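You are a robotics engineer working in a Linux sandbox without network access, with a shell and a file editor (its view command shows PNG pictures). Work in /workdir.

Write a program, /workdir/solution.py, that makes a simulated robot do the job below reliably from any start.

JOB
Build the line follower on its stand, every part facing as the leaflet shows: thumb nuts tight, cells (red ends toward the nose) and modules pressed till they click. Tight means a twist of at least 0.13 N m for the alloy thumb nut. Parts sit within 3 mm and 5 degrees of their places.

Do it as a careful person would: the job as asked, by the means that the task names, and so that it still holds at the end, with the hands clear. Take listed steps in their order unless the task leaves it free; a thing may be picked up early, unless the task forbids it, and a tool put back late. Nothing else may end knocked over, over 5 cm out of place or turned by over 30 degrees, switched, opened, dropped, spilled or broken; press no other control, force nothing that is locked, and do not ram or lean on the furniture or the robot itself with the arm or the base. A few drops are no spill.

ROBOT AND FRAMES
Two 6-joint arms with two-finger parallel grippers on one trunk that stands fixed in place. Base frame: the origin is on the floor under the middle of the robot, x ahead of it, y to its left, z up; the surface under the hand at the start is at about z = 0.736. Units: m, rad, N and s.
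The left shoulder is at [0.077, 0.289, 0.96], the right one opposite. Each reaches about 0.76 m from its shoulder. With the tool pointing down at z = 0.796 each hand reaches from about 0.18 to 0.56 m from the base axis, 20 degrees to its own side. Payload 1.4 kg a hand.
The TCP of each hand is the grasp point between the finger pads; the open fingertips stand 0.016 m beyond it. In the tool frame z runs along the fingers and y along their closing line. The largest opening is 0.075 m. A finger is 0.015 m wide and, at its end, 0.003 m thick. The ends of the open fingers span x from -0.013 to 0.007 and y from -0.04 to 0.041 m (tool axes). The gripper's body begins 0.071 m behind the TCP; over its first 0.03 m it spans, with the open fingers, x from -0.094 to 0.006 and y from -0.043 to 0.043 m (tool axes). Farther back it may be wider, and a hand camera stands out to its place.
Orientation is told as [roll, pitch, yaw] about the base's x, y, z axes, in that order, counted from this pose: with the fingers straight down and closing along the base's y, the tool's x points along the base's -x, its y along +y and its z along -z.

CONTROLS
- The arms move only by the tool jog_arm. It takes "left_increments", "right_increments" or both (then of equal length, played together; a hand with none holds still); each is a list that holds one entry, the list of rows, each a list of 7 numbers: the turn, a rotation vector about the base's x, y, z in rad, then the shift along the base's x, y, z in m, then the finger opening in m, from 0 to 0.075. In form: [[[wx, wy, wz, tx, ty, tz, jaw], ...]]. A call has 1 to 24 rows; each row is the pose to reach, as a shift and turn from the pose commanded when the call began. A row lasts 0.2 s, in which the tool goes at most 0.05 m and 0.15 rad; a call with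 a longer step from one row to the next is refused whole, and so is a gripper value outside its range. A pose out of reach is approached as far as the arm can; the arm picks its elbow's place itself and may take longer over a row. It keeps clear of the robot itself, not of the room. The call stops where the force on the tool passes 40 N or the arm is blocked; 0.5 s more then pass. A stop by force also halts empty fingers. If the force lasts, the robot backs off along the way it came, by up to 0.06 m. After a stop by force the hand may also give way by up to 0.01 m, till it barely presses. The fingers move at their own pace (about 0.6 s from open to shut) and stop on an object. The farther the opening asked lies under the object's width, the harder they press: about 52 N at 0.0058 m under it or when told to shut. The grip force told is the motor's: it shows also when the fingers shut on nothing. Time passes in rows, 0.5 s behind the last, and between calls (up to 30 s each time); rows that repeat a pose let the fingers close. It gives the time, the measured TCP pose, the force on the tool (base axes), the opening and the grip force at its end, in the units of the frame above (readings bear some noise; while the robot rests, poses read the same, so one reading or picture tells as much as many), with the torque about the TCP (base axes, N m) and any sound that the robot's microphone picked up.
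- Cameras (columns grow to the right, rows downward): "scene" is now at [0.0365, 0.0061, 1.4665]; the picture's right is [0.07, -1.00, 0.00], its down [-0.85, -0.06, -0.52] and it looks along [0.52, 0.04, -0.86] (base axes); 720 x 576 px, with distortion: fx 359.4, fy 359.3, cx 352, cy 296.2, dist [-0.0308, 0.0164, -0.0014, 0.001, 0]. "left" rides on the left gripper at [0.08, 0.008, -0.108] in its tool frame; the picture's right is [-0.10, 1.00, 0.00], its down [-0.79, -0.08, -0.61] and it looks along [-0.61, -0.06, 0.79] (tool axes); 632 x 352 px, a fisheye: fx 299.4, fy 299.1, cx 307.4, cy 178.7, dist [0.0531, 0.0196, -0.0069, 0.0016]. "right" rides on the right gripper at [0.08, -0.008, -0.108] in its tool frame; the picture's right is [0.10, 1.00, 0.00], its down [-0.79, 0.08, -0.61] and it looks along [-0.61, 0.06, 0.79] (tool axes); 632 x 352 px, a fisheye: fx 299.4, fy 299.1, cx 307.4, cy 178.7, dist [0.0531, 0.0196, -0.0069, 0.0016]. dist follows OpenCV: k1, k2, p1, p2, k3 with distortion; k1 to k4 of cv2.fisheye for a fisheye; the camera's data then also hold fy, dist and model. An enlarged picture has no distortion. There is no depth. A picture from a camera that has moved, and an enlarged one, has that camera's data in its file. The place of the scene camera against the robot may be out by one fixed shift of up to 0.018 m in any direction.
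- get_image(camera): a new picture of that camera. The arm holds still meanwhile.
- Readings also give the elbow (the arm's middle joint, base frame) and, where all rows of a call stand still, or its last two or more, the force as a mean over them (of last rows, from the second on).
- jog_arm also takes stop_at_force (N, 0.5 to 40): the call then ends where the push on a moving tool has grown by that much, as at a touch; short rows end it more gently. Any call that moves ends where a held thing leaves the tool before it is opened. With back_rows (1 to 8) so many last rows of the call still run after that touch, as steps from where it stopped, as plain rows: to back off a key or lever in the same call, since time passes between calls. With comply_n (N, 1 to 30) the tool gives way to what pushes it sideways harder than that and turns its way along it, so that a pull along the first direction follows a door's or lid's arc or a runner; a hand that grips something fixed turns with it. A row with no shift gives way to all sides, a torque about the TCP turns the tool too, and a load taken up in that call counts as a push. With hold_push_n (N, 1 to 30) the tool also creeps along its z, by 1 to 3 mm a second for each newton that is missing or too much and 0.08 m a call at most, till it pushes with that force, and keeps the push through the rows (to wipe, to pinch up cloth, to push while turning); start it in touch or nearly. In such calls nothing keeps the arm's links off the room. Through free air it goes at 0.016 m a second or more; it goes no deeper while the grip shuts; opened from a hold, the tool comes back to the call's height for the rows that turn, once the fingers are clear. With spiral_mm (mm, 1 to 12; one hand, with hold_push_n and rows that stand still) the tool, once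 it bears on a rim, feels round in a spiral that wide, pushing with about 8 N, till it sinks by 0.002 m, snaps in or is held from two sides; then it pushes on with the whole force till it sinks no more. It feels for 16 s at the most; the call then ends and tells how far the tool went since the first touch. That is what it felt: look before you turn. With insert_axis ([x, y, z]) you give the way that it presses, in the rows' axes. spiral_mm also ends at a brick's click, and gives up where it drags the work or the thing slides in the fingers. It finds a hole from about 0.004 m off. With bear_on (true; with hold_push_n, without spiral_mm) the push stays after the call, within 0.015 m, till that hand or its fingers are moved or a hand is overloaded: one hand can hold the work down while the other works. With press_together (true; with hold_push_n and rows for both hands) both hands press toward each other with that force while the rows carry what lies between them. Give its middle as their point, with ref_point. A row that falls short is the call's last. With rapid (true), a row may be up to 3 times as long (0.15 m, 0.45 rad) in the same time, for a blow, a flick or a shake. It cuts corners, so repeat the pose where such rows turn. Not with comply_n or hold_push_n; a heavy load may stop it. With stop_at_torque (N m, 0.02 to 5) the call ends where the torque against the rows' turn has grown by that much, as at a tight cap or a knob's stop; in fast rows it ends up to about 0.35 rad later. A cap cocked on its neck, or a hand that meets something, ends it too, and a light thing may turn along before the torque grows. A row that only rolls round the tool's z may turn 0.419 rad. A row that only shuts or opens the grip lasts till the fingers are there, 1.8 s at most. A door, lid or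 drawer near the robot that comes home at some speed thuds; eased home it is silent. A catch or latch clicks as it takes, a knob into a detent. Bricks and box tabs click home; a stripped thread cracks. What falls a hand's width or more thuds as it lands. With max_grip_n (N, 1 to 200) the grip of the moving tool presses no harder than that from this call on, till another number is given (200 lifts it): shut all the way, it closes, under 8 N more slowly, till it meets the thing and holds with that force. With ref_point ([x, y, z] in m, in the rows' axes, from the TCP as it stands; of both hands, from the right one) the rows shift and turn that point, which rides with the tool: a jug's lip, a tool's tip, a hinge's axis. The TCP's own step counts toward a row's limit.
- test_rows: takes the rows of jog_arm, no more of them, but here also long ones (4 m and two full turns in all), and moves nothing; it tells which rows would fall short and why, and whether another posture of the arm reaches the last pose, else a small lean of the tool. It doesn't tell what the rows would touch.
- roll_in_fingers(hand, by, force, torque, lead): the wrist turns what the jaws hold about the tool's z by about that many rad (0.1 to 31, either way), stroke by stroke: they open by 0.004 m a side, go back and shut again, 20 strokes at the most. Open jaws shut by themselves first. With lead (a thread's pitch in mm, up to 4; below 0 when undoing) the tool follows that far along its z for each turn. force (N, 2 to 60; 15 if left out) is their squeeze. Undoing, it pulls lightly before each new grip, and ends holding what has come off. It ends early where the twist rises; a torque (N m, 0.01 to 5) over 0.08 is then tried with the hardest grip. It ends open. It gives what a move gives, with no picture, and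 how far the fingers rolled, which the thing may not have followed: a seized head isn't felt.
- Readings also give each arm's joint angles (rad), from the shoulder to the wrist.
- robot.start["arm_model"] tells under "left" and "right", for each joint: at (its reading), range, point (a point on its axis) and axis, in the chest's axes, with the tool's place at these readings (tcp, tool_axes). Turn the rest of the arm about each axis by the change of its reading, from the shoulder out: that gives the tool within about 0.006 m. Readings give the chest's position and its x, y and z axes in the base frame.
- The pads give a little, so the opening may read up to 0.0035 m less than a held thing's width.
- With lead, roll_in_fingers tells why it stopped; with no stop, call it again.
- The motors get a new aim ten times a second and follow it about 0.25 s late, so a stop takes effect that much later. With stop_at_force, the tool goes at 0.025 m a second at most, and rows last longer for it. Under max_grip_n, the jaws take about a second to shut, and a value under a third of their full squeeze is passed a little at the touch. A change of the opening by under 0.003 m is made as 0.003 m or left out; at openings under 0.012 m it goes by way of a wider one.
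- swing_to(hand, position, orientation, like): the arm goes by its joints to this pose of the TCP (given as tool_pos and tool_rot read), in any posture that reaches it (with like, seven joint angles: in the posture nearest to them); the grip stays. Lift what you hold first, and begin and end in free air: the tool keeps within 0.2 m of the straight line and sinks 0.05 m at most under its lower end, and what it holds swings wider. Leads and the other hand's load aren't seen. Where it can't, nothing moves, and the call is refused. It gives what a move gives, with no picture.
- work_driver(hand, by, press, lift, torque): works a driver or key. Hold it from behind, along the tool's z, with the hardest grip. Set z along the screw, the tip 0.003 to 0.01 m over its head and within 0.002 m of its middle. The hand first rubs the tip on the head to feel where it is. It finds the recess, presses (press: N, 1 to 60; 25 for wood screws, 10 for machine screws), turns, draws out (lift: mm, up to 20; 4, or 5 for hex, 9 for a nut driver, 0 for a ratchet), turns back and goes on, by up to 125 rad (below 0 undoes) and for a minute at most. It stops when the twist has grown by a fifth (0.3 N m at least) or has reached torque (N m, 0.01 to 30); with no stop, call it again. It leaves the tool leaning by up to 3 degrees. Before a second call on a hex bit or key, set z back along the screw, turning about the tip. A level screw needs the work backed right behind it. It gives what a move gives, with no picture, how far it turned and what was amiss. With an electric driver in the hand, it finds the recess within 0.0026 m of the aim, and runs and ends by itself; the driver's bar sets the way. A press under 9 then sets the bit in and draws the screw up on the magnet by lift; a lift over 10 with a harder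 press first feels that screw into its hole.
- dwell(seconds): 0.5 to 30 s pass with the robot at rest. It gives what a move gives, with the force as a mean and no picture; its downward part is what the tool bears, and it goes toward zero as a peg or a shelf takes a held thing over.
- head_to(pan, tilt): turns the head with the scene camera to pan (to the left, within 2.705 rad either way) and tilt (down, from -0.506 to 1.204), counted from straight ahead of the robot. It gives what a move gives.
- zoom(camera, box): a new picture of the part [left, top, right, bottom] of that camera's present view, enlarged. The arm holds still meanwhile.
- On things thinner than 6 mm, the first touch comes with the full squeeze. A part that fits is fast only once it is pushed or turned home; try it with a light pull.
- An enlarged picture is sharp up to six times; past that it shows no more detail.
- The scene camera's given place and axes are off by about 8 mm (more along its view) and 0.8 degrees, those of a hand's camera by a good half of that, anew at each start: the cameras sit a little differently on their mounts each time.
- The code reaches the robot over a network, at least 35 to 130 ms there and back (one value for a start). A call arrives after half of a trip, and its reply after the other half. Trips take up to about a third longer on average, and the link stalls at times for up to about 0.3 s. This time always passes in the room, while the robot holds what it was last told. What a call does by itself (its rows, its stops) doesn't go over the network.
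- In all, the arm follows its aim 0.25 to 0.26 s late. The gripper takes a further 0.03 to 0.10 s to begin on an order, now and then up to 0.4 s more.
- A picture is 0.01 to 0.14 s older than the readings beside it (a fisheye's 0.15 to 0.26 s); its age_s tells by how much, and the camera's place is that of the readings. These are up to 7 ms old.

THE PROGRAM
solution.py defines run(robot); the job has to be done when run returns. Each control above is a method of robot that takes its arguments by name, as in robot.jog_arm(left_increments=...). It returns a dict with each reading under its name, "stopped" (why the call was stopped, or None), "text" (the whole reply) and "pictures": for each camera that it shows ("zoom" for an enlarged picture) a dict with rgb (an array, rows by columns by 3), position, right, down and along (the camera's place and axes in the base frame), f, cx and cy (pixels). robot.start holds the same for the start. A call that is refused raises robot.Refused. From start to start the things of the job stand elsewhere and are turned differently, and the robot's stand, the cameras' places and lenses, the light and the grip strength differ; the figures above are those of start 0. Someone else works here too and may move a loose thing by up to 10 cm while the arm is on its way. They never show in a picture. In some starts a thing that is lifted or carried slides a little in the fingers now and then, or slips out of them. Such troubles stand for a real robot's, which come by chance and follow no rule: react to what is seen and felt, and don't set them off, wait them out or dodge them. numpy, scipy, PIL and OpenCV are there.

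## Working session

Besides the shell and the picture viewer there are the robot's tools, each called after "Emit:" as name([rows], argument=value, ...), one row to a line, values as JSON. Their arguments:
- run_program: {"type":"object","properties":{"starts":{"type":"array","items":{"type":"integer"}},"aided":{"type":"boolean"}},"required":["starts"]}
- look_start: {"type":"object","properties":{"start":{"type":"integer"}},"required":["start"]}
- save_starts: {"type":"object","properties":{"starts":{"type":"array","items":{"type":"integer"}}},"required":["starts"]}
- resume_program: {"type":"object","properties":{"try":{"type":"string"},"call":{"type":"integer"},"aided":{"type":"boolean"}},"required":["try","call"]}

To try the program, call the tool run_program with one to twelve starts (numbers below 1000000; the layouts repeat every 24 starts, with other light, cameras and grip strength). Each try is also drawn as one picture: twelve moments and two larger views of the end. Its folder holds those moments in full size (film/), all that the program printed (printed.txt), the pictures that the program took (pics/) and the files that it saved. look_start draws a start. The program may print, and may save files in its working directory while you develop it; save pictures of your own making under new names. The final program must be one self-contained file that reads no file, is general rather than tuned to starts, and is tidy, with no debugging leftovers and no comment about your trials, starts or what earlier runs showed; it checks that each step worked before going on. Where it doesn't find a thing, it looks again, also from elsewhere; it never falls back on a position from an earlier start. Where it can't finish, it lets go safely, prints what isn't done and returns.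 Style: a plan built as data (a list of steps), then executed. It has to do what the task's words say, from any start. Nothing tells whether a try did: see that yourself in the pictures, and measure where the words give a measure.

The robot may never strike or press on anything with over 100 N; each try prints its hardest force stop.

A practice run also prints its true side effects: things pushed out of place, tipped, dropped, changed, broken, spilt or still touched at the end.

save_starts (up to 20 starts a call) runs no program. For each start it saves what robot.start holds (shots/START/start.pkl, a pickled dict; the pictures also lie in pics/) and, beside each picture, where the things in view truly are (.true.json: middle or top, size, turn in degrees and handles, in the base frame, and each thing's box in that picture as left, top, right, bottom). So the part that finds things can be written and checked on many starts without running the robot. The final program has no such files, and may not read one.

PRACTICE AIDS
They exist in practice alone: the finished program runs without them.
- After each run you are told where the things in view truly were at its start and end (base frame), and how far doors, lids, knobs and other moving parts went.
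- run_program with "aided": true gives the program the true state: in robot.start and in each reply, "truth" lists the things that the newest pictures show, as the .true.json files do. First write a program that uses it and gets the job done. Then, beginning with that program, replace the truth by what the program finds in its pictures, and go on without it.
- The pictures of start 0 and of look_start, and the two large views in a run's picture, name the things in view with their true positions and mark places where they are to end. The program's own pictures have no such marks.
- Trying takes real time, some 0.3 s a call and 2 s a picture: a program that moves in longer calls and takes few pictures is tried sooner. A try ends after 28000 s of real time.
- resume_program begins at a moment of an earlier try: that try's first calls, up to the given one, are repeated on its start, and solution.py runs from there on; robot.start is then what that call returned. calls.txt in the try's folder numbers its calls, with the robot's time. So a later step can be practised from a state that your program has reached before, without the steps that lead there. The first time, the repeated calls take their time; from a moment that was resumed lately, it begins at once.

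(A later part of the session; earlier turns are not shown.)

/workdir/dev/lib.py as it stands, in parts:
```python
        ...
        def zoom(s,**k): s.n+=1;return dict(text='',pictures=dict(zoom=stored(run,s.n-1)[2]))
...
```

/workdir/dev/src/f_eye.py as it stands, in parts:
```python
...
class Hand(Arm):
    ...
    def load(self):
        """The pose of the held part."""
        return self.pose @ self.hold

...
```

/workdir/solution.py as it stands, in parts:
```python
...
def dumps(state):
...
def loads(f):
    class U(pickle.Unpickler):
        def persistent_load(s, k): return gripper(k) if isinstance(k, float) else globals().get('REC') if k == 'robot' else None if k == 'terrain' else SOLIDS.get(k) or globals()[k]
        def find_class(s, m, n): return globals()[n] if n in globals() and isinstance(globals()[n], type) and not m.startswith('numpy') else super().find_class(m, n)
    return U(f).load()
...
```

```bash
cd /workdir/dev; ./L 066_start22 170 | awk '/^\[255 /,/=== STEP 4/' | grep -v nudge | head -70; ./C 066_start22 110 230_loc 232_loc 234_loc 238
```

```text
[255 491s] look 0.7 287 [-0.02 -0.08 -0.21 1.26 2.34 -0.26]
[256 491s] study [-61.44 -198.98 -5.98] [('thum', 0, 520, 263, 0.92), ('thum', 0, 520, 263, 0.92), ('thum', 0, 528, 267, 0.92), ('thum', 0, 528, 267, 0.92)]
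[256 491s] found off by [0. -0. 0.51 -2.28 -0.79 0.13]
[257 494s] at grip [0.11 -0.07 -0.32 0.51 1.51 0.48]
[258 495s] settled [-0.41 0.17 -0.51 0.23 -0.16 -0.41] [3.05 -2.2 0.3]
[259 496s] gripped 15.6 of 17.8 57.7
[261 498s] look 0.79 69 [-0.01 0.02 -0.01 -0.14 -0.59 -0.1]
[261 498s] held 0.87 [0.01 -0.47 -0. 1.09 0. 0.05]
[261 498s] stop 1.38 True [114. -0. 60.8] tilt 0.0 along [-0.34 0. -0.94] 33.8
[262 503s] travel right 20 to [118.63 1.77 98.41] miss [-0.15 0.1 -0.29 0.64 1.77 -0.51] None
[263 503s] look 0.75 564 [0.13 0.03 0.18 -0.41 0.2 -1.36]
[263 503s] held 0.93 [0.01 0.3 0.01 0.04 0. 0.02]
[265 505s] look 0.64 552 [0.39 -0.39 -0.21 -0.13 -0.19 -0.26]
[265 505s] held 0.95 [-0. 0.13 0. 0.04 -0.01 -0.01]
[265 505s] line up [-0.61 0.34 0.39 -1.11 -1.51 -3.72] [-0.3 0.17 0.13 -2.15 -0.83 -1.86]
[270 512s] lined [-0.42 -0.07 -0.6 0.66 -0.02 0.79]
[271 513s] dipped [0.37 0.19 1.81 -0.05 -0.55 4.24] gate 6.5 [-0.55 -5.28 1.58]
[272 513s] look 0.66 564 [0.1 -0.08 -0.02 -0.08 -0.13 -0.19]
[272 513s] held 0.9 [-0. -0.38 -0. -0.08 0.01 -0.]
[272 513s] seen [0.42 -0.3 1.79 0.09 -0.7 4.03]
[273 515s] down [0.18 0.2 0.1 -0.41 0.39 -0.01] [0.38 8.72 -0.97]
[276 518s] look 0.58 522 [0.2 -0.29 0.05 0.05 0.36 1.41]
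[276 518s] located thumb nut 0.93 [0.29 0.13 0.14 -0.38 0.28 0.23]
[276 518s] spanner right 9 4 pace 1.45 along [-0.25 0.07 -0.97] tip [0.31 -0.08 4.83] 29.8
[277 522s] travel right 11 to [115.77 -5.7 100.36] miss [0.03 0.07 0.34 0.62 -1.39 2.48] None
[278 522s] look 0.65 546 [0.2 -0.22 0.09 0.33 -0.69 0.85]
[278 522s] located thumb nut 0.98 [-0.42 0.16 -0.08 -0.2 -0.24 0.48]
[281 530s] stroke [-0.97 2.01 -0.15] -0.03 8.03 4.8 gap 16.7 22.2 twist 0.03 [0.3 0.02 0.49 2. -1.16]
[283 535s] stroke [-1.31 1.68 0.35] -0.03 8.05 4.53 gap 16.7 21.0 twist 0.01 [0.19 -0.02 0.96 2.02 -0.42]
[286 542s] stroke [-0.98 2.3 -0.34] -0.04 8.04 4.26 gap 16.0 16.8 twist 0.0 [-0. -0.07 0.42 1.4 -0.7]
[290 550s] stroke [-1.36 2.81 0.14] -0.01 8.02 3.99 gap 16.7 21.2 twist 0.02 [0.08 0.13 -0. 0.62 1.13]
[295 560s] stroke [-1.5 2.53 -0.42] -0.04 8.02 3.73 gap 16.7 21.5 twist 0.01 [-0.2 0.18 -0.09 0.12 -1.35]
[298 566s] stroke [-0.46 2.43 0.32] -0.04 8.03 3.46 gap 16.0 16.5 twist 0.04 [-0.18 0.32 -0.14 0.27 0.33]
[300 572s] stroke [-1.37 0.97 -0.91] -0.04 8.03 3.19 gap 16.7 16.6 twist 0.06 [-0.05 -0.11 1.03 1.41 -1.38]
[302 578s] stroke [-1.19 1.23 -0.38] -0.04 8.03 2.92 gap 16.7 21.4 twist 0.04 [0.06 -0.09 1.29 1.97 -2.12]
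[304 583s] stroke [-0.67 1.89 -0.28] -0.04 8.03 2.65 gap 16.0 16.0 twist 0.04 [0.42 -0.01 1.32 2.04 -0.43]
[306 589s] stroke [0.91 0.8 -0.59] -0.03 8.03 2.38 gap 16.7 21.5 twist 0.02 [-0.28 0.02 -0.36 0.49 -1.19]
[309 596s] stroke [-0.5 2.21 -0.06] -0.04 8.03 2.11 gap 16.7 22.0 twist 0.03 [0.17 0.08 0.58 1.47 -0.18]
[311 601s] stroke [-0.59 1.87 0.09] -0.04 8.04 1.84 gap 16.0 16.3 twist 0.03 [-0.08 0.06 0.8 1.64 0.09]
[313 607s] stroke [-0.64 2.05 -0.03] -0.04 8.04 1.57 gap 16.7 21.6 twist 0.06 [0.05 0.03 0.98 1.68 -0.38]
[315 612s] stroke [-0.67 0.32 0.35] -0.03 8.03 1.3 gap 17.1 21.9 twist 0.01 [0.16 0.03 0.65 1.27 0.01]
[317 618s] stroke [-1.8 2.07 0.59] -0.05 8.03 1.04 gap 16.0 14.7 twist -0.01 [0.23 -0.13 1.26 2.19 0.59]
[319 624s] stroke [-0.38 1.66 1.51] -0.03 8.03 0.77 gap 16.7 20.9 twist 0.03 [0.26 0. 0.71 1.81 0.93]
[321 630s] stroke [-0.57 1.03 0.14] -0.04 8.03 0.5 gap 17.1 21.4 twist 0.04 [0.27 0.09 0.55 1.5 -0.26]
[323 635s] stroke [-0.35 2.12 0.71] -0.04 4.96 0.23 gap 16.0 15.1 twist 0.03 [0.38 0.13 0.32 1.3 0.95]
[325 643s] stroke [-0.55 1.8 0.91] -0.03 8.08 0.06 gap 16.7 37.5 twist -0.02 [0.44 -0.07 1.07 1.81 0.39]
[327 652s] stroke [0.22 1.89 0.35] -0.03 7.89 0.0 gap 16.0 39.3 twist 0.3 [-0.14 -0.22 0.27 0.31 -0.16]
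[329 655s] stroke [0.02 0.46 -1.2] 3.97 4.28 0.0 gap 16.0 35.1 twist 0.05 [0.12 -0.03 0.03 1.13 -1.09]
[330 657s] stroke [0.02 0.46 -1.2] 4.28 4.53 0.0 gap 15.6 58.1 twist 0.17 [0.21 0.14 0. 1.51 -1.01]
[331 658s] stroke [0.02 0.46 -1.2] 4.53 4.73 0.0 gap 15.6 58.5 twist 0.32 [0.11 0.08 0.17 1.8 -1.2]
[334 663s] stroke [-0.61 -0.41 -2.13] 3.98 4.29 0.0 gap 16.3 41.0 twist 0.05 [-0.18 0.03 -0.34 0.28 -1.99]
[335 664s] stroke [-0.61 -0.41 -2.13] 4.29 4.57 0.0 gap 16.0 39.2 twist 0.18 [-0.24 0.07 0.06 0.05 -2.17]
[336 665s] stroke [-0.61 -0.41 -2.13] 4.57 4.79 0.0 gap 16.0 39.2 twist 0.27 [-0.18 -0.03 0.31 0.26 -2.36]
[340 669s] look 0.72 552 [-0.02 0.03 0.14 -0.33 -0.06 -0.02]
[340 669s] located thumb nut 0.99 [-0.27 -0.22 0.08 -0.04 -0.05 -0.03]
[341 672s] travel right 10 to [172.93 1.68 101.51] miss [-0.06 0.1 -0.32 0.12 1.86 0.24] None
[342 672s] look 0.64 331 [-0.02 -0.3 0.16 -0.77 0.03 0.32]
[342 672s] located drive unit 0.88 [0.03 0.2 -0.02 0.03 -0.39 -0.37]
[343 672s] look 0.66 335 [0.19 -0.22 0.13 -0.32 0.06 0.43]
[343 672s] located drive unit 0.88 [-0. -0.09 -0.32 -0.37 -0.03 -0.03]
[344 672s] look 0.71 568 [-0.02 0.07 -0.02 0.14 -0.06 0.04]
[344 672s] located clamp bar 0.71 [-0.05 -1.01 -1.38 -0.31 -0.02 -0.8]
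[344 672s] TRUTH thumb [114.1 -0.4 60.5] y71 t0 chass [-0.7 -0.5 37.5] y0 t0
[344 672s] done 3 273 s 144 calls
[344 672s] === STEP 4 far cell
```

View /workdir/pics/m1.png

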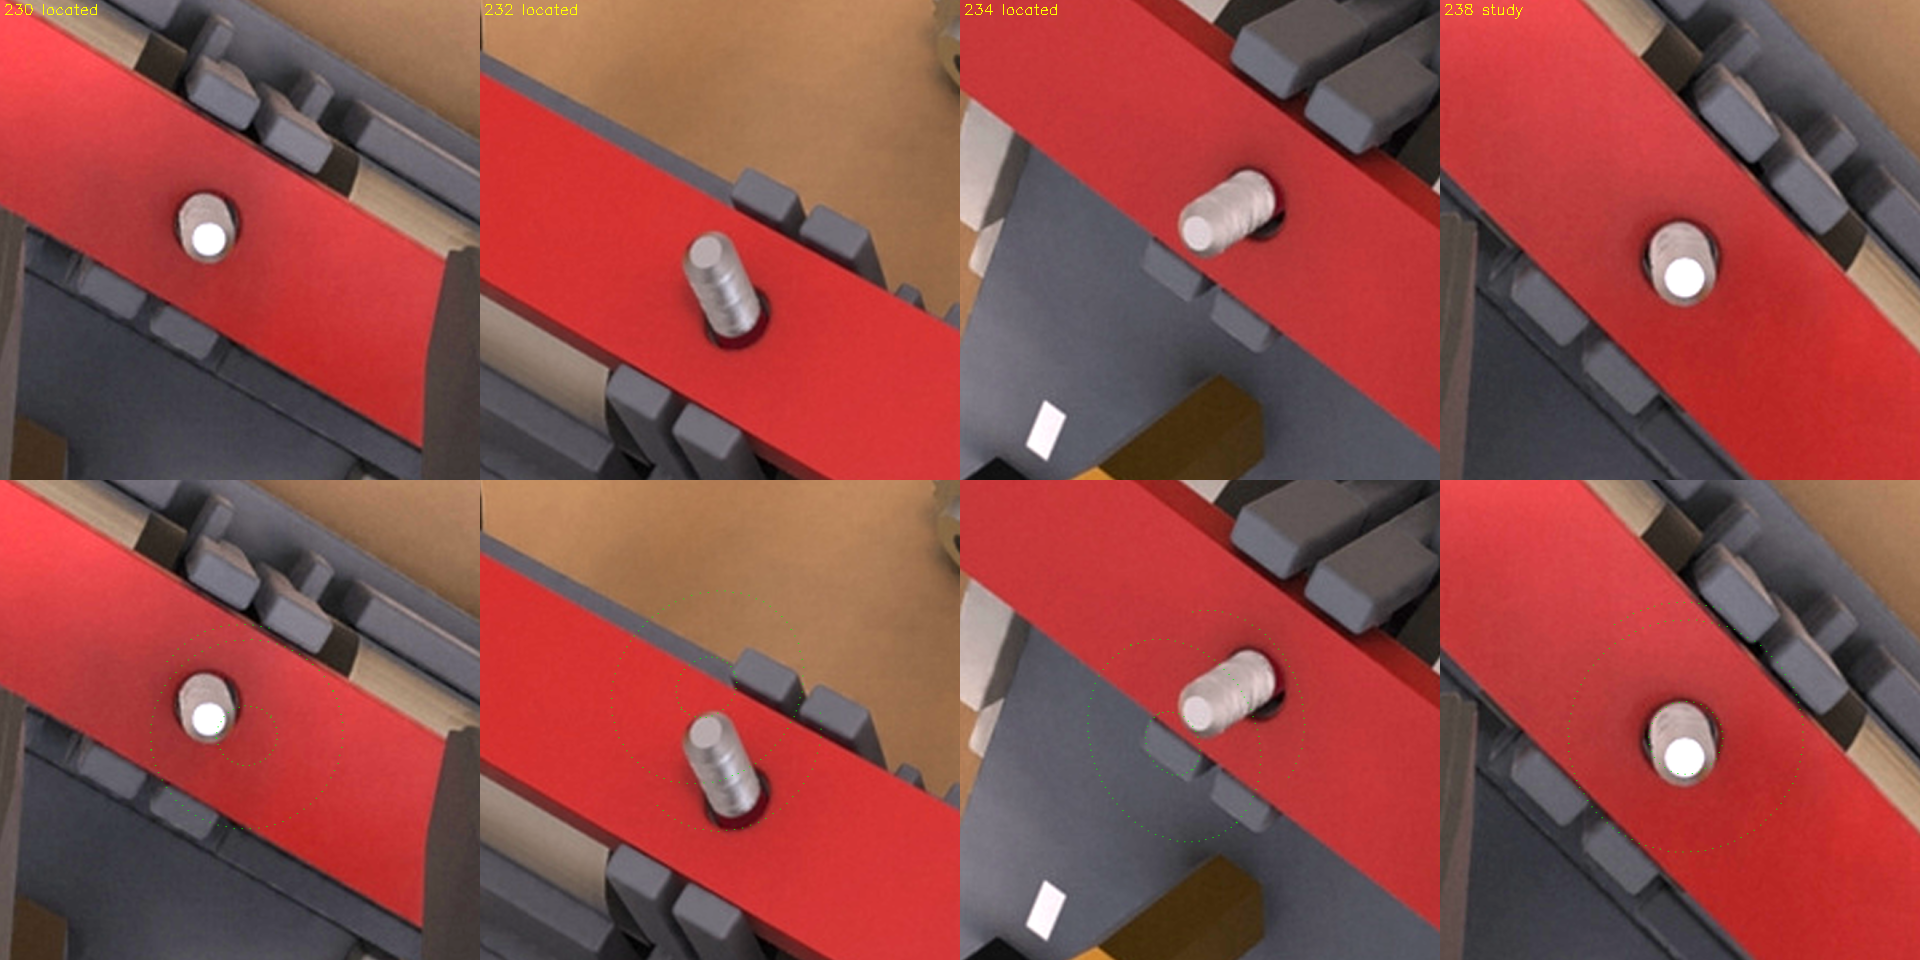

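```bash
cd /workdir/dev; ./L 066_start22 170 | awk '/^\[212 /,/^\[231 /'; cat > h4.py <<'E'
import pickle,sys,numpy as np
np.set_printoptions(precision=3,suppress=True,linewidth=200)
log=pickle.load(open(f'/workdir/runs/{sys.argv[1]}/log.pkl','rb'))
for i in range(int(sys.argv[2]),int(sys.argv[3])):
    n,k,e,t=log[i];h=sys.argv[4]
    if h+'_tool_pos' in e: print(i,n,np.array(e[h+'_tool_pos'])*1000,e[h+'_tool_rot'],e[h+'_finger_gap'],e[h+'_grasp_force'],e[h+'_ft_force'],e[h+'_joint angles'],[l for l in e['text'].splitlines() if 'heard' in l])
E
python h4.py 066_start22 209 231 right; ./M 066_start22 3 620 215_held 218_held 230_loc
```

```text
[212 420s] travel right 14 to [110.51 -1.71 96.81] miss [-0.24 -0.69 0.32 0.5 0.4 -4.66] None
[213 420s] look 0.69 454 [0.38 -0.16 -0.04 -0.58 -0.49 -0.38]
[213 420s] held 0.94 [-0. -0.12 -0. -0.01 0.04 -0.02]
[215 422s] look 0.68 608 [-0.08 0.28 0.14 -0.26 0.49 -1.7]
[215 422s] held 0.91 [0.04 0.31 0.02 0.05 -0.07 0.03]
[215 422s] line up [0.59 -0.08 -0.15 1.1 2.39 5.9] [0.29 -0.04 -0.05 3.4 1.58 2.95]
[216 424s] nudge [0. -9.04 0. 0. 12.32 -4.17] [0. 1.03 -20.01 7.74 16.2 -3.32] BLOCKED
[217 425s] nudge [0. 0. 0. 0. -2.5 25.17] [0. -0.05 0.58 -1.06 -5.7 28.07] 
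[218 425s] look 0.69 611 [-0.1 0.19 0.02 0.19 0.04 -0.08]
[218 425s] held 0.91 [-0.01 0.04 0. 0. -0. -0.]
[218 425s] line up [-0.53 -0.34 1.23 0.82 -0.19 0.63] [-0.26 -0.17 0.41 1.63 -0.64 0.31]
[219 427s] nudge [0. 0. 0. 0. 4.12 11.08] [0. -0.3 -20.46 7.96 10.54 10.92] 
[220 428s] nudge [0. 10.28 0. 11.76 -6.24 -14.28] [0. 9.4 -0.76 7.55 -6.72 -14.45] 
[221 429s] nudge [0. 0. 0. 0. 0. 23.91] [0. 1.47 -18.27 11.11 -0.48 26.78] 
[222 430s] nudge [0. 9.65 0. 0. 1.62 17.3] [0.12 17.87 -2.54 0.62 5.58 23.03] 
[223 432s] nudge [0. -6.68 0. 0. -4.32 1.71] [0. -9.93 -0.03 -0.88 -3.23 0.] 
[224 433s] nudge [0. 3.37 0. 0. 0. 6.49] [0.78 -0.25 0.78 -1.24 0. 6.5] 
[225 434s] nudge [0. 3.65 0. 0. 1.92 3.32] [0. -0.04 0.19 -0.39 4.45 4.31] 
[226 435s] nudge [0. 3.62 0. 0. -2.46 1.76] [0. 5.81 -0.87 2.21 -1.42 2.7] 
[226 435s] lined [-0.65 -0.1 1.47 -0.68 0.16 0.43]
[227 437s] dipped [0.55 -0.23 -4.4 0.58 -1.51 1.47] gate 6.5 [4.68 -7.73 0.43]
[227 437s] down [0.55 -0.23 -4.4 0.58 -1.51 1.47] [4.68 -7.73 0.43]
[230 439s] look 0.61 536 [0.06 0.04 -0.05 0.05 0.55 -0.51]
[230 439s] located thumb nut 0.24 [0.88 -0.15 -4.34 1.14 -2.6 1.48]
[231 442s] travel right 5 to [52.31 -56.98 100.18] miss [0.23 0.09 0.69 -5.6 -1.88 1.68] None
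209 jog_arm [323.   43.6 761.1] [-0.026, 0.344, -0.202] 0.0156 57.8 [-2.9, -2.7, 0.0] [0.74, 1.192, 0.0, 0.955, 1.223, 1.311, 0.909] []
210 jog_arm [323.9  44.3 793. ] [-0.023, 0.342, -0.201] 0.0156 58.1 [-0.1, -0.6, -1.6] [0.74, 1.138, 0.0, 0.927, 1.3, 1.311, 0.908] []
212 jog_arm [ 535.5 -106.   851.2] [-0.004, 0.363, 2.167] 0.0156 58.5 [-3.2, -1.3, 0.6] [0.583, 1.059, 0.0, 0.848, 1.225, 1.934, -1.587] []
214 jog_arm [ 533.  -103.8  839.3] [0.002, 0.344, 2.165] 0.0156 57.7 [-1.8, -1.3, 0.9] [0.585, 1.07, 0.0, 0.867, 1.203, 1.915, -1.58] []
216 jog_arm [ 536.5 -102.7  847.3] [-0.01, 0.361, 2.168] 0.0156 57.9 [2.7, 1.3, -2.7] [0.588, 1.068, 0.0, 0.848, 1.211, 1.932, -1.585] []
217 jog_arm [ 534.5 -102.2  845.4] [-0.021, 0.353, 2.136] 0.0156 58.2 [-4.8, -3.6, -0.6] [0.588, 1.07, 0.0, 0.848, 1.211, 1.923, -1.555] []
219 jog_arm [ 537.3 -102.   851.7] [-0.039, 0.363, 2.119] 0.0156 57.8 [-3.0, -3.3, 0.2] [0.588, 1.07, 0.0, 0.827, 1.22, 1.934, -1.543] []
220 jog_arm [ 535.1 -101.8  845.7] [-0.012, 0.354, 2.145] 0.0156 58.6 [-1.0, -0.5, 0.9] [0.588, 1.08, 0.0, 0.826, 1.229, 1.925, -1.559] []
221 jog_arm [ 535.6 -101.4  850.3] [-0.032, 0.354, 2.11] 0.0156 57.6 [-3.7, -3.7, -1.2] [0.588, 1.08, 0.0, 0.808, 1.239, 1.925, -1.531] []
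222 jog_arm [ 533.9 -103.6  842.6] [-0.021, 0.362, 2.092] 0.0156 58.5 [-7.6, -6.7, 0.7] [0.588, 1.1, 0.0, 0.805, 1.239, 1.932, -1.508] []
223 jog_arm [ 535.1 -102.7  848.1] [-0.036, 0.354, 2.086] 0.0156 58.2 [4.6, 3.3, -1.0] [0.588, 1.087, 0.0, 0.805, 1.239, 1.927, -1.508] []
224 jog_arm [ 534.4 -102.2  846.7] [-0.035, 0.356, 2.082] 0.0156 57.9 [-2.3, -2.0, 1.6] [0.59, 1.089, 0.0, 0.805, 1.237, 1.929, -1.501] []
225 jog_arm [ 534.6 -103.   847.1] [-0.039, 0.361, 2.077] 0.0156 57.9 [-1.5, -1.6, 2.0] [0.59, 1.089, 0.0, 0.805, 1.237, 1.934, -1.497] []
226 jog_arm [ 533.5 -103.1  844.3] [-0.032, 0.358, 2.077] 0.0156 58.3 [-5.4, -4.4, 0.3] [0.59, 1.096, 0.0, 0.805, 1.239, 1.929, -1.494] []
227 jog_arm [ 532.4 -104.   837.1] [-0.015, 0.361, 2.084] 0.0156 58.4 [-7.1, -5.6, 0.4] [0.59, 1.112, 0.0, 0.799, 1.241, 1.932, -1.494] []
228 jog_arm [ 532.9 -104.4  838.1] [-0.018, 0.361, 2.082] 0.0334 0.1 [1.6, 0.3, 0.3] [0.588, 1.11, 0.0, 0.799, 1.241, 1.932, -1.494] []
229 jog_arm [ 534.  -105.   863.8] [-0.019, 0.36, 2.08] 0.0334 0.1 [0.6, 0.6, -2.8] [0.586, 1.103, 0.0, 0.712, 1.335, 1.932, -1.496] []
```

View /workdir/pics/m1.png

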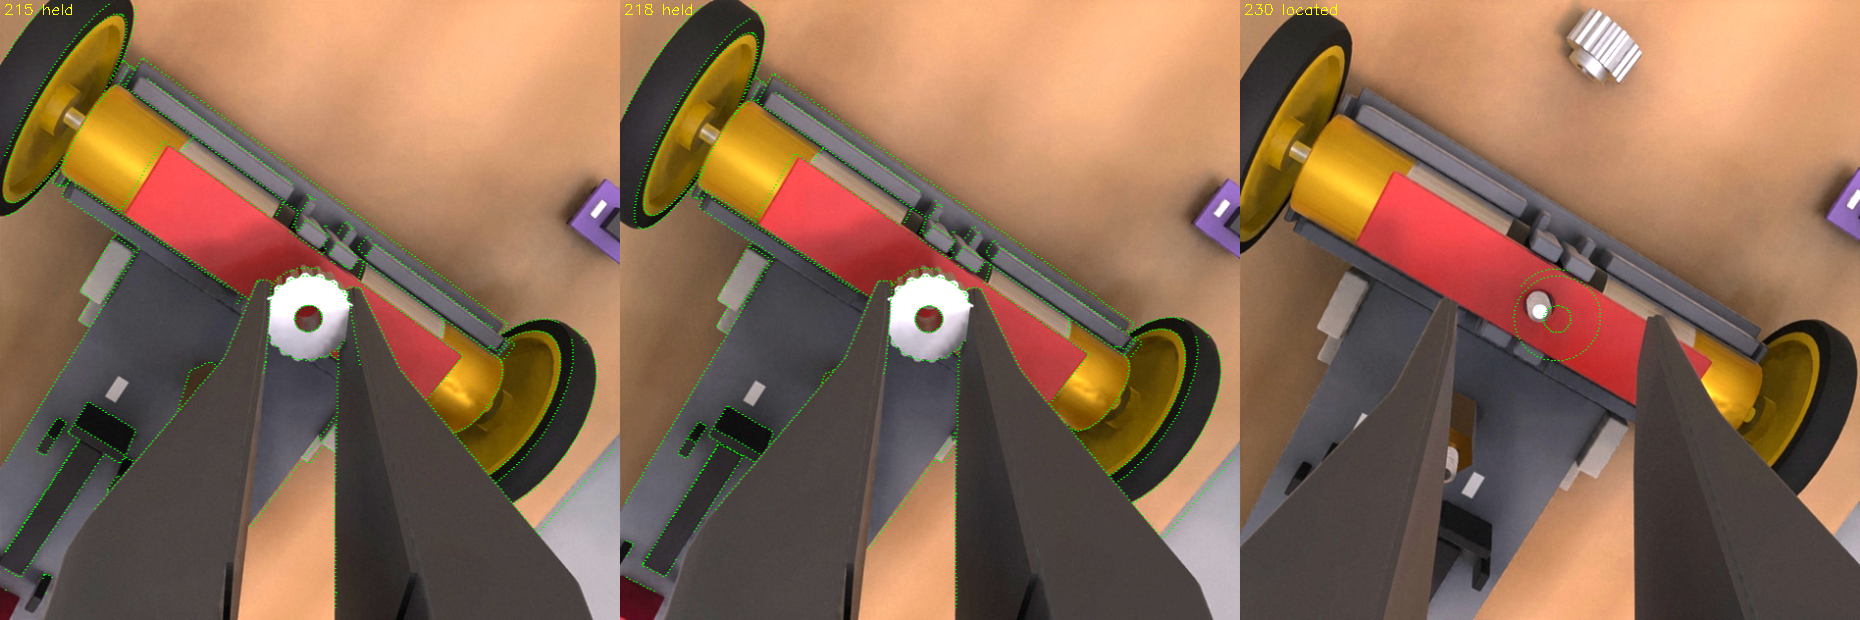

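```bash
cd /workdir/dev; cat > mk_replay.py <<'E'
import pickle,sys
run,a,b,hand,name=sys.argv[1],int(sys.argv[2]),int(sys.argv[3]),sys.argv[4],sys.argv[5]
log=pickle.load(open(f'/workdir/runs/{run}/log.pkl','rb'))
import numpy as np, json
calls=json.loads(json.dumps([(log[i][0],log[i][1]) for i in range(a+1,b+1)],default=lambda o:o.tolist()))
open('/workdir/solution.py','w').write(f'''
import time
CALLS={calls!r}
def show(robot,tag):
    time.sleep(0.4)
    r=robot.zoom(camera="{hand}",box=[230,120,400,290])
    print(tag,[(t['centre'],t.get('tilt')) for t in r.get('truth',[]) if t['name'] in ("{name}","clamp bar")])
def run(robot):
    show(robot,{a})
    for i,(n,k) in enumerate(CALLS):
        getattr(robot,n)(**k); show(robot,{a}+1+i)
''')
E
python mk_replay.py 066_start22 226 229 right "alloy thumb nut"; sed -n 225,232p ../runs/066_start22/calls.txt | cut -c1-150
```

```text
225 434.2 s jog_arm
226 435.4 s jog_arm
227 436.8 s jog_arm
228 437.9 s jog_arm
229 439.3 s jog_arm
230 439.8 s zoom
231 442.2 s jog_arm
232 442.7 s zoom
```

Emit:
resume_program(try="066_start22", call=226, aided=true)

```text
start 22: the program ran to its end; ended at 441 s after 7 calls; force stops 0; side effects: none; picture: runs/067_start22/film.png
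truly, at the start (base frame, m): drive unit middle [0.503, 0.325, 0.786], turned -83.0 degrees; drive unit middle [0.515, 0.226, 0.786], turned -83.0 degrees; clamp bar middle [0.457, 0.397, 0.768], turned -83.0 degrees; upper deck middle [0.622, -0.253, 0.77], turned -83.0 degrees; lithium cell middle [0.378, 0.373, 0.763], turned 111.0 degrees; line sensor middle [0.471, -0.175, 0.761], turned -83.0 degrees; lithium cell middle [0.428, 0.207, 0.763], turned -83.0 degrees; line sensor middle [0.497, -0.472, 0.749], turned 124.0 degrees; alloy thumb nut middle [0.659, -0.065, 0.759], turned -131.0 degrees; alloy thumb nut middle [0.711, -0.223, 0.759], turned 149.0 degrees; alloy thumb nut middle [0.325, -0.032, 0.747], turned 124.0 degrees; controller board middle [0.569, -0.452, 0.748], turned -53.0 degrees; driver module middle [0.413, -0.065, 0.763], turned 1.0 degrees; buzzer module middle [0.679, -0.393, 0.763], turned -94.0 degrees; range sensor middle [0.382, -0.203, 0.75], turned -119.0 degrees; robot chassis middle [0.524, 0.008, 0.791], turned -83.0 degrees
truly, at the end (base frame, m): drive unit middle [0.579, -0.1, 0.79], turned 97.0 degrees; drive unit middle [0.497, -0.11, 0.79], turned -83.0 degrees; clamp bar middle [0.537, -0.105, 0.805], turned 96.0 degrees; upper deck middle [0.622, -0.253, 0.77], turned -83.0 degrees; lithium cell middle [0.379, 0.374, 0.763], turned 111.0 degrees; line sensor middle [0.471, -0.175, 0.761], turned -83.0 degrees; lithium cell middle [0.428, 0.207, 0.763], turned -83.0 degrees; line sensor middle [0.497, -0.472, 0.749], turned 124.0 degrees; alloy thumb nut middle [0.531, -0.137, 0.759], turned 12.0 degrees; alloy thumb nut middle [0.711, -0.223, 0.759], turned 149.0 degrees; alloy thumb nut middle [0.325, -0.032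, 0.747], turned 124.0 degrees; controller board middle [0.569, -0.452, 0.748], turned -53.0 degrees; driver module middle [0.413, -0.065, 0.763], turned 1.0 degrees; buzzer module middle [0.679, -0.393, 0.763], turned -94.0 degrees; range sensor middle [0.382, -0.203, 0.75], turned -119.0 degrees; robot chassis middle [0.525, 0.008, 0.791], turned -83.0 degrees
226 [([0.537, -0.105, 0.805], 0), ([0.539, -0.106, 0.832], 1), ([0.711, -0.223, 0.759], 0), ([0.325, -0.032, 0.747], 0)]
227 [([0.537, -0.105, 0.805], 0), ([0.537, -0.107, 0.826], 1), ([0.711, -0.223, 0.759], 0), ([0.325, -0.032, 0.747], 0)]
228 [([0.537, -0.105, 0.805], 0), ([0.531, -0.137, 0.759], 180), ([0.711, -0.223, 0.759], 0), ([0.325, -0.032, 0.747], 0)]
229 [([0.537, -0.105, 0.805], 0), ([0.531, -0.137, 0.759], 180), ([0.711, -0.223, 0.759], 0), ([0.325, -0.032, 0.747], 0)]
```

```bash
cd /workdir/dev; cat src/f_eye.py; ./L 066_start22 170 | awk '/^\[201 /,/^\[209 /';  ./M 066_start22 3 620 202_look 211_held 255_look; cat g10.py
```

```text
# ----------------------------------------------------------------------------
# Finding the board, and a hand with its camera
# ----------------------------------------------------------------------------

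BOARD_HEIGHT = 0.75
SETTLING = 0.4


def fit_board(picture):
    """The pose of the board in the base frame, from a picture of the scene camera, and how well it fits."""
    camera = camera_pose(picture)
    ahead = frame(rot_z(-90 * DEG), (0.52, 0, BOARD_HEIGHT))
    view = View(picture, inverse(ahead) @ camera)
    bodies = [(BENCH, np.eye(4)), (CHASSIS, np.eye(4))] + [(SOLIDS[kind], pose) for kind, pose in RESTS]
    pixels = view.project(np.mgrid[-0.5:0.5:45j, -0.2:0.38:26j, 0:0:1j].reshape(3, -1).T)
    depth, colour, owner, _ = trace(view, bodies, pixels)
    points = apply(view.pose, view.rays(pixels) * depth[:, None])[owner >= 0]
    emphasis = np.array([0.35, 1, 1], np.float32)
    expected = tones(colour[owner >= 0] ** 2, 110) * emphasis
    expected -= expected.mean(0)
    image = tones(view.smooth(view.f / 200), view.level) * emphasis

    def agreement(placed):
        at = view.project(placed).astype(np.float32)
        shown = view.inside(at)[..., None]
        seen = cv2.remap(image, at, None, cv2.INTER_NEAREST)
        seen = (seen - np.sum(seen * shown, axis=1, keepdims=True) / (shown.sum(1, keepdims=True) + 1)) * shown
        return np.sum(seen * expected, axis=(1, 2)) / np.sqrt(np.sum(seen ** 2, axis=(1, 2)) + 1e-6)

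    guesses, places = [], np.mgrid[-0.3:0.3:41j, -0.15:0.15:21j, 0:0:1j].reshape(3, -1).T
    for yaw in np.arange(-30, 31, 2.5) * DEG:
        score = np.concatenate([agreement(points @ rot_z(yaw).T + row[:, None]) for row in np.split(places, 41)])
        guesses.append((score.max(), frame(rot_z(yaw), places[score.argmax()])))
    prior = stiffness(np.array([1, 1, 5]) * DEG, 0.02)
    fits = []
    for _, guess in sorted(guesses, key=lambda item: -item[0])[:3]:
        fit = fit_edges([view], shifted(bodies, guess), [], guess[:3, 3], prior,
                        (0.03 * view.f, 0.015 * view.f, 5, 3))
        fits.append((fit.match, ahead @ fit.motion @ guess))
    match, board = max(fits, key=lambda item: item[0])
    return frame(rot_z(np.arctan2(board[1, 0], board[0, 0])), (*board[:2, 3], BOARD_HEIGHT)), match


def find_board(robot):
    """Look for the board with the scene camera, and if it does not show well, again with the head turned."""
    height, width, _ = robot.start["pictures"]["scene"]["rgb"].shape
    fits = []
    for pan in (None, 0.0, 0.3, -0.3):
        if pan is not None:
            robot.head_to(pan=pan, tilt=0.95)
            time.sleep(SETTLING)
        fits.append(fit_board(robot.zoom(camera="scene", box=[0, 0, width, height])["pictures"]["zoom"]))
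        board, match = max(fits, key=lambda item: item[1])
        say('board', match, '')  #D
        if match > 0.42:
            break
    if match < 0.3:
        raise Trouble("the board with the kit is not to be seen")
    return board


def fit_fingers(view, opening, prior):
    """Correct the pose of a view, given in the tool's frame, by the fingers that it shows."""
    fingers, scale, fits = gripper(opening), view.f / 500, []
    for nearer in (0, 7, -7, 14, -14):
        start = shift(*(-nearer * MM * view.pose[:3, 2]))
        for _, turn in search_shift(view, [(fingers, start)], [], 50 * scale, count=2):
            fits.append(fit_edges([view], [(fingers, np.eye(4))], [], view.pose[:3, 3], prior,
                                  (24 * scale, 16 * scale, 8 * scale, 4, 3), turn @ start, spacing=4))
        if max(fit.match for fit in fits) > 0.75:
            break
    return max(fits, key=lambda fit: fit.match)


class Hand(Arm):
    """An arm with its camera, with what it holds and with the poses in which it came to grief."""

    def __init__(self, robot, hand, board):
        super().__init__(robot, hand, board)
        lens = robot.start["pictures"][hand]
        self.focal = np.array([[lens["f"], 0, lens["cx"]], [0, lens["fy"], lens["cy"]], [0, 0, 1]])
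        self.distortion = np.array(lens["dist"], float)
        self.frame_size = np.array(lens["rgb"].shape[1::-1])
        self.told_mount = inverse(read_pose(robot.start, hand)) @ camera_pose(lens)
        self.mount = self.told_mount
        self.held, self.width, self.match = None, 0.0, 1.0
        self.hold = self.first_hold = np.eye(4)
        self.mishaps = ()

    @property
    def load(self):
        """The pose of the held part."""
        return self.pose @ self.hold

    @property
    def empty(self):
        return self.gap < self.width - 0.0055

    def give_up(self):
        """The part that was held, with its last pose."""
        part, self.held, self.weight = self.held, None, 0.0
        part.pose = self.load
        return part

    def send(self, aims, jaws=None, **options):
        reply = super().send(aims, jaws, **options)
        if self.held and self.empty:
            raise Trouble(f"the {self.held.kind} slipped out of the fingers")
        return reply

    @property
    def camera(self):
        return self.pose @ self.mount

    def picture(self, direction, half):
        """An enlarged picture round a direction of the camera, with this half of its angle."""
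        rays = np.array([[direction[:2] / max(direction[2], 0.02), (np.tan(half), 0)]])
        middle, side = cv2.fisheye.distortPoints(rays, self.focal, self.distortion)[0]
        reach = (side[0] - self.focal[0, 2], 10)
        box = np.clip([middle - reach, middle + reach], [(0, 0), (40, 20)], self.frame_size - [(40, 20), (0, 0)])
        if not self.rested:
            time.sleep(SETTLING)
            self.rested = True
        reply = self.robot.zoom(camera=self.hand, box=box.ravel().tolist())
        keep(self, reply)  #D
        picture = reply["pictures"]["zoom"]
        self.listen(reply)
        self.take_pose(camera_pose(picture) @ inverse(self.told_mount))
        return picture

    def view(self, point, width):
        """A view of at least this width round a point."""
        direction = apply(inverse(self.camera), point)
        beyond = max(0.0, np.arctan2(abs(direction[1]), direction[2]) - 0.52)
        half = np.clip(beyond + np.arctan(width / 2 / norm(direction)), 0.2, 0.92)
        return View(self.picture(direction, half), self.camera)

    def bodies(self, tool=None):
        tool = self.pose if tool is None else tool
        return [(gripper(self.gap), tool)] + ([(self.held.solid, tool @ self.hold)] if self.held else [])

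    def learn_mount(self):
        """Find where the camera sits on the hand from pictures of the fingers."""
        prior, self.calibration.sightings = stiffness(0.7 * DEG, 5 * MM), []
        for opening, half in ((OPEN, 0.5), (0.02, 0.38)):
            if abs(self.gap - opening) > 0.002:
                self.grip(opening)
            picture = self.picture(apply(inverse(self.mount), np.array([0, 0, -0.008])), half)
            fit = fit_fingers(View(picture, self.mount), self.gap, prior)
            if fit.match < 0.55:
                raise Trouble(f"the {self.hand} camera does not show its fingers")
            self.mount, prior = inverse(fit.motion) @ self.mount, fit.certainty / 4

    def orient(self, view, landmarks, others, trust):
        """Correct a view's pose, and the arm's calibration, by things whose places are known.

        The points of an edge err together, so however many they are, they count as a few.
        """
        pivot, doubt = self.pose[:3, 3], self.calibration.doubt(self.q)
        before = self.pose  #D
        spread = np.sqrt(np.diag(doubt))
        reach = view.f * (norm(spread[:3]) + norm(spread[3:]) / view.pose[2, 3])
        prior = np.linalg.inv(4 * doubt)

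        def fitted(start, first):
            return fit_edges([view], landmarks, shifted(others, start) + self.bodies(), pivot, prior,
                             (first, 0.45 * first, 4, 3)[int(first < 12):], start, spacing=8)

        fits = [fitted(np.eye(4), np.clip(1.5 * reach, 10, 24))]
        if reach > 14 or fits[0].match < 0.55:
            variances, turns = np.linalg.eigh(doubt[:3, :3])
            steps = (doubt[:, :3] @ turns / np.sqrt(variances)).T[1:]
            rolls, guesses = np.linspace(-0.12, 0.12, 7) if reach > 0.05 * view.f else (-0.02, 0, 0.02), []
            for counts in itertools.product(*[range(-2, 3) if norm(step[:3]) > 0.03 else [0] for step in steps]):
                start = motion(counts @ steps, pivot)
                found = search_shift(view, shifted(landmarks, start), shifted(others, start) + self.bodies(),
                                     np.clip(3 * reach, 40, 80), rolls, count=3)
                guesses += [(score, turn @ start) for score, turn in found]
            fits += [fitted(guess, 20) for _, guess in sorted(guesses, key=lambda guess: -guess[0])[:4]]
        fit = max(fits, key=lambda fit: fit.match)
        view.oriented = fit.match > 0.45 and fit.support > (12 if reach < 0.05 * view.f else 120)
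        if view.oriented:
            view.pose = inverse(fit.motion) @ view.pose
            others = others + self.bodies(view.pose @ inverse(self.mount))
            fit = fit_edges([view], landmarks, others, pivot, prior / 4, (3,), spacing=6)
            scatter = (4 + fit.support / 15) * np.linalg.inv(fit.certainty)
            seen = twist_of(inverse(fit.motion) @ view.pose @ inverse(self.camera), pivot)
            view.pose = motion(doubt @ np.linalg.solve(doubt + scatter / trust, seen), pivot) @ self.camera
            self.calibration.learn(self.q, view.pose @ inverse(self.mount), scatter)
        say('  look', fit.match, int(fit.support), fmt(difference(self.pose, before)))  #D
[201 404s] travel right 10 to [-59.73 -196.32 34.75] miss [-0.03 0.11 -0.14 0.42 0.13 -1.45] None
[202 404s] look 0.78 197 [0.37 0.12 0.12 -0.36 -0.73 1.54]
[203 404s] study [-60.88 -199.17 -5.98] [('thum', 0, 502, 255, 0.85), ('thum', 0, 502, 255, 0.85), ('thum', 0, 502, 255, 0.85), ('thum', 0, 502, 255, 0.85)]
[203 404s] found off by [0.01 -0. -0.05 2. -0.07 0.13]
[204 408s] at grip [0.2 0.22 -0. -0.64 0.5 2.1]
[205 409s] nudge [7.8 0. 0. 0. 22.55 5.94] [4.1 -0.16 -6.22 5.34 17.22 6.51] 
[206 410s] nudge [-2.7 7.6 0. 0. -11.35 -2.05] [-2.74 1.33 0.78 -0.02 -8.86 -0.8] 
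[207 411s] nudge [9.76 0. 0. 0. 23.31 4.63] [4.17 -2.55 0.53 -1.38 11.59 2.65] 
[208 413s] nudge [-3.86 7.96 0. 0. -13.51 -4.27] [-5.54 3.76 -1.19 1.57 -18.08 -3.96] 
[208 413s] settled [0.15 -0. -0.22 -0.67 0.82 2.4] [1.5 -3.3 2.31]
[209 414s] gripped 15.6 of 17.8 57.8
import glob,re,collections,numpy as np,sys
fin=collections.defaultdict(list);top=collections.defaultdict(list)
for f in sorted(glob.glob('../runs/*/log.txt')):
    if int(f.split('/')[2][:3])<int(sys.argv[1]): continue
    step=None;last=None;seq=[]
    for l in open(f):
        m=re.search(r'STEP (\d+)',l)
        if m: step=int(m.group(1));seq=[]
        m=re.search(r'\] +(dipped|seen|rubbed|down|bedded) +\[(.*?)\]',l)
        if m: seq.append((m.group(1),np.array(m.group(2).split(),float)))
        if 'TROUBLE' in l: seq=[]
        if ('located' in l) and seq and step in (0,1,2,3,6,7,8):
            k={0:'drive',1:'drive',2:'bar',6:'deck'}.get(step,'nut')
            fin[k].append((seq[-1][1][5],np.hypot(*seq[-1][1][3:5]),f.split('/')[2],step))
            if k=='nut': top[k]+=[(round(v[5],1),round(seq[-1][1][5],1)) for n,v in seq if n in('seen','rubbed') and v[5]>4][:1]
            seq=[]
for k,v in fin.items():
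    z=np.array([x[0] for x in v]);a=np.array([x[1] for x in v])
    print(k,len(z),'z pct',np.round(np.percentile(z,[0,5,25,50,75,95,100]),1),'aside',np.round(np.percentile(a,[50,95,100]),1),[(round(float(x[0]),1),x[2],x[3]) for x in v if x[0]>2.6][:8])
print([(float(a),float(b)) for a,b in sorted(top['nut'])])
```

View /workdir/pics/m1.png

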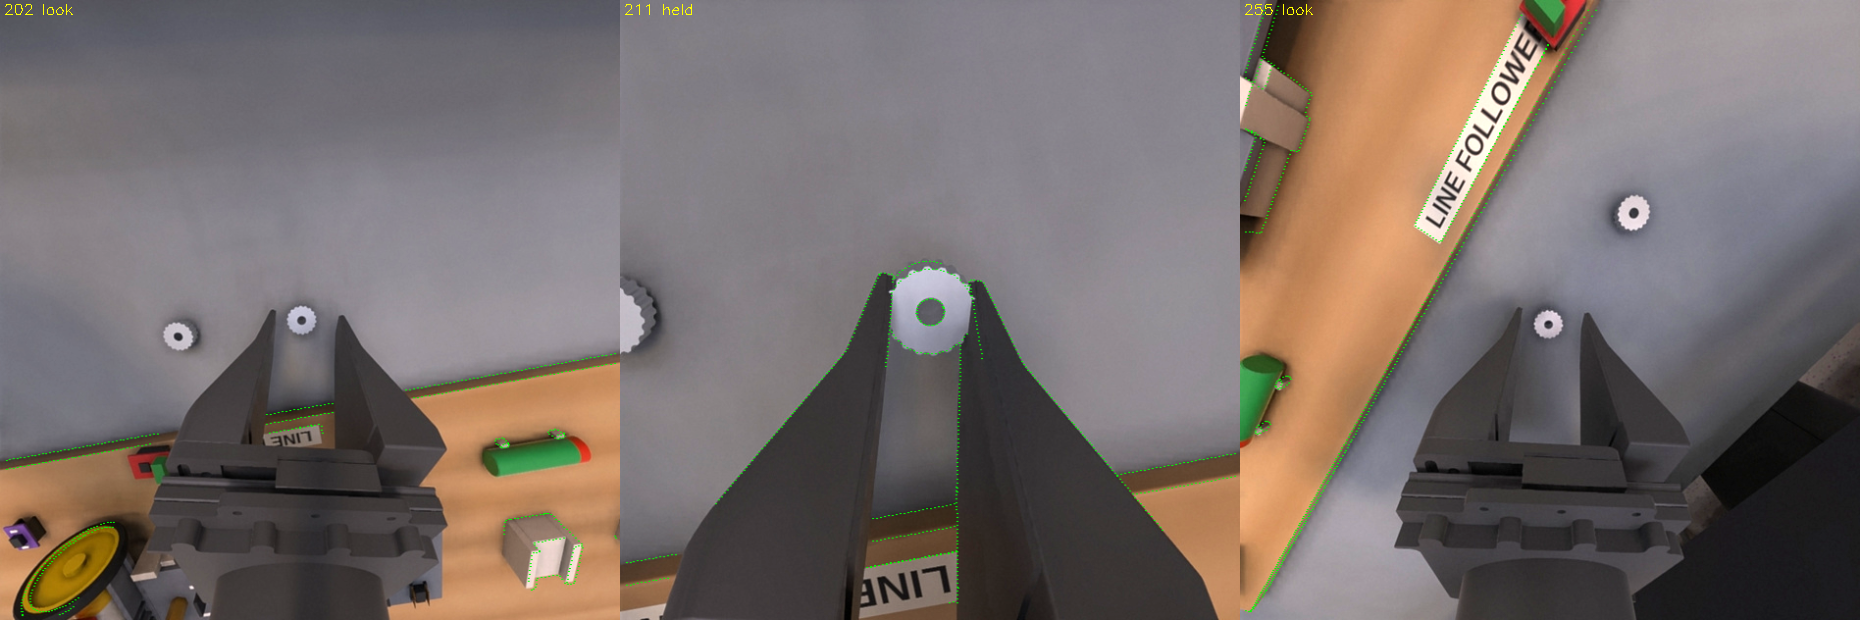

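```bash
cd /workdir/dev; cp -r src ../src_066; cat ed.py; cat src/m_nut.py | head -40; grep -n "ground\|terrain(" src/*.py harness.py lib.py pk.py | cut -c1-170
```

```text
def sub(f,*pairs):
    p='/workdir/dev/'+(f if '/' in f or f.startswith(('harness','z')) else 'src/'+f);s=open(p).read()
    for a,b in zip(pairs[::2],pairs[1::2]):
        assert s.count(a)==1,(f,s.count(a),a[:70]);s=s.replace(a,b)
    open(p,'w').write(s)
def block(f,a,b,new):
    p='/workdir/dev/src/'+f;s=open(p).read();i=s.index(a);k=s.index(b,i) if b else len(s)
    open(p,'w').write(s[:i]+new+s[k:])
# ----------------------------------------------------------------------------
# Screwing a thumb nut down
# ----------------------------------------------------------------------------

PITCH = 0.8 * MM
THREAD = 6 * PITCH
TIGHT = 0.15
WRIST_DRAG = 0.07
PUSH = 1.5
TIP_ROOM = 2 * MM
LIGHT_SQUEEZE, SQUEEZE = 0.0032, 0.008
STEADY_ELBOW = -0.83


class Spanner:
    """A hand's postures round a nut, ordered so that going through them turns it clockwise.

    A slight lean is best, as the wrist can then make the strokes while the arm stays nearly still.
    """

    STEP = 2 * np.pi / len(SYMMETRIES["thumb nut"])
    CENTRED = np.diag(1 / np.r_[np.radians([2, 2, 8]), 2.2 * MM, 2.2 * MM, 2.2 * MM])

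    def __init__(self, shop, nut, seat):
        self.shop, self.nut, self.seat = shop, nut, seat
        grips, terrain, choices = grips_of(nut.kind, 5), shop.terrain(nut), []
        for hand in shop.hands:
            costs, openings = holds(hand, tools_at(nut.kind, shift(z=-TIP_ROOM) @ seat, grips), grips, terrain,
                                    rise=THREAD + TIP_ROOM)
            for k in np.flatnonzero(np.isfinite(costs).sum(0) > 3):
                q = hand.calibration.rough_joints(seat @ SYMMETRIES[nut.kind] @ grips.poses[k])
                usable = np.isfinite(costs[:, k]) & (q[:, 2] > STEADY_ELBOW)
                for possible, run in itertools.groupby(np.argsort(q[:, 5]), usable.__getitem__):
                    run = list(run)
                    if possible and len(run) > 3:
                        cost = ((60 + 100 * np.ptp(q[run, :3], axis=0).sum()) / (len(run) - 1) + 2 * grips.costs[k]
                                + costs[run, k].mean() + (hand is not shop.working))
                        choices.append((cost, hand, SYMMETRIES[nut.kind][run[0]] @ grips.poses[k], grips.widths[k],
                                        openings[run, k].min(), q[run]))
        if not choices:
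src/g_room.py:15:    def __init__(self, bodies, ground=None):
src/g_room.py:16:        heights = np.full(self.CELLS, TABLE, np.float32) if ground is None else ground.widened(0).copy()
src/g_sight.py:37:                lighting[flat > 0] = self.background(change, inner, window)[flat > 0]
src/g_sight.py:47:    def background(self, change, mask, window):
src/h_world.py:45:        self.ground = Terrain(self.fixtures + self.room)
src/h_world.py:71:    def terrain(self, without=None):
src/h_world.py:72:        return Terrain([part.body for part in self.parts if part is not without], self.ground)
src/h_world.py:136:        terrain = self.terrain()
src/h_world.py:161:        terrain, choices = self.terrain(), []
src/i_search.py:29:    novelty, terrain = Novelty(view, others, scale, 15), shop.terrain(part)
src/i_search.py:83:    open_ground = cv2.erode((novelty.depth > 0.15).astype(np.uint8), np.ones((9, 9))) > 0
src/i_search.py:87:    return view.inside(pixels, 10) & open_ground[at] & unhidden & in_sight(SEARCH_GRID)
src/i_search.py:104:    free = within_reach(SEARCH_GRID) & (Terrain([], shop.ground).height(SEARCH_GRID) < 0.01)
src/j_grips.py:158:    """A few places before the chassis where a part can be put down, with level ground and room round them."""
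src/j_grips.py:191:        self.hands, self.part, self.terrain = shop.hands, part, shop.terrain(part)
src/k_handle.py:92:    part, terrain = journey.part, shop.terrain()
src/k_handle.py:183:    kind, terrain = hand.held.kind, shop.terrain()
src/l_fit.py:144:    tools, terrain = frame(turns, point - turns @ TIP), shop.terrain(part)
src/m_nut.py:26:        grips, terrain, choices = grips_of(nut.kind, 5), shop.terrain(nut), []
src/n_plan.py:160:        way = shop.way_up(hand, hand.q, shop.terrain())[1:]
harness.py:54:    shop = loads(io.BytesIO(zlib.decompress(base64.b64decode(blob)))); shop.ground = Terrain(shop.fixtures + shop.room); globals()['SHOP'] = shop
lib.py:35:    shop,hand,p=stored(run,call);shop.ground=Terrain(shop.fixtures+shop.room)
```

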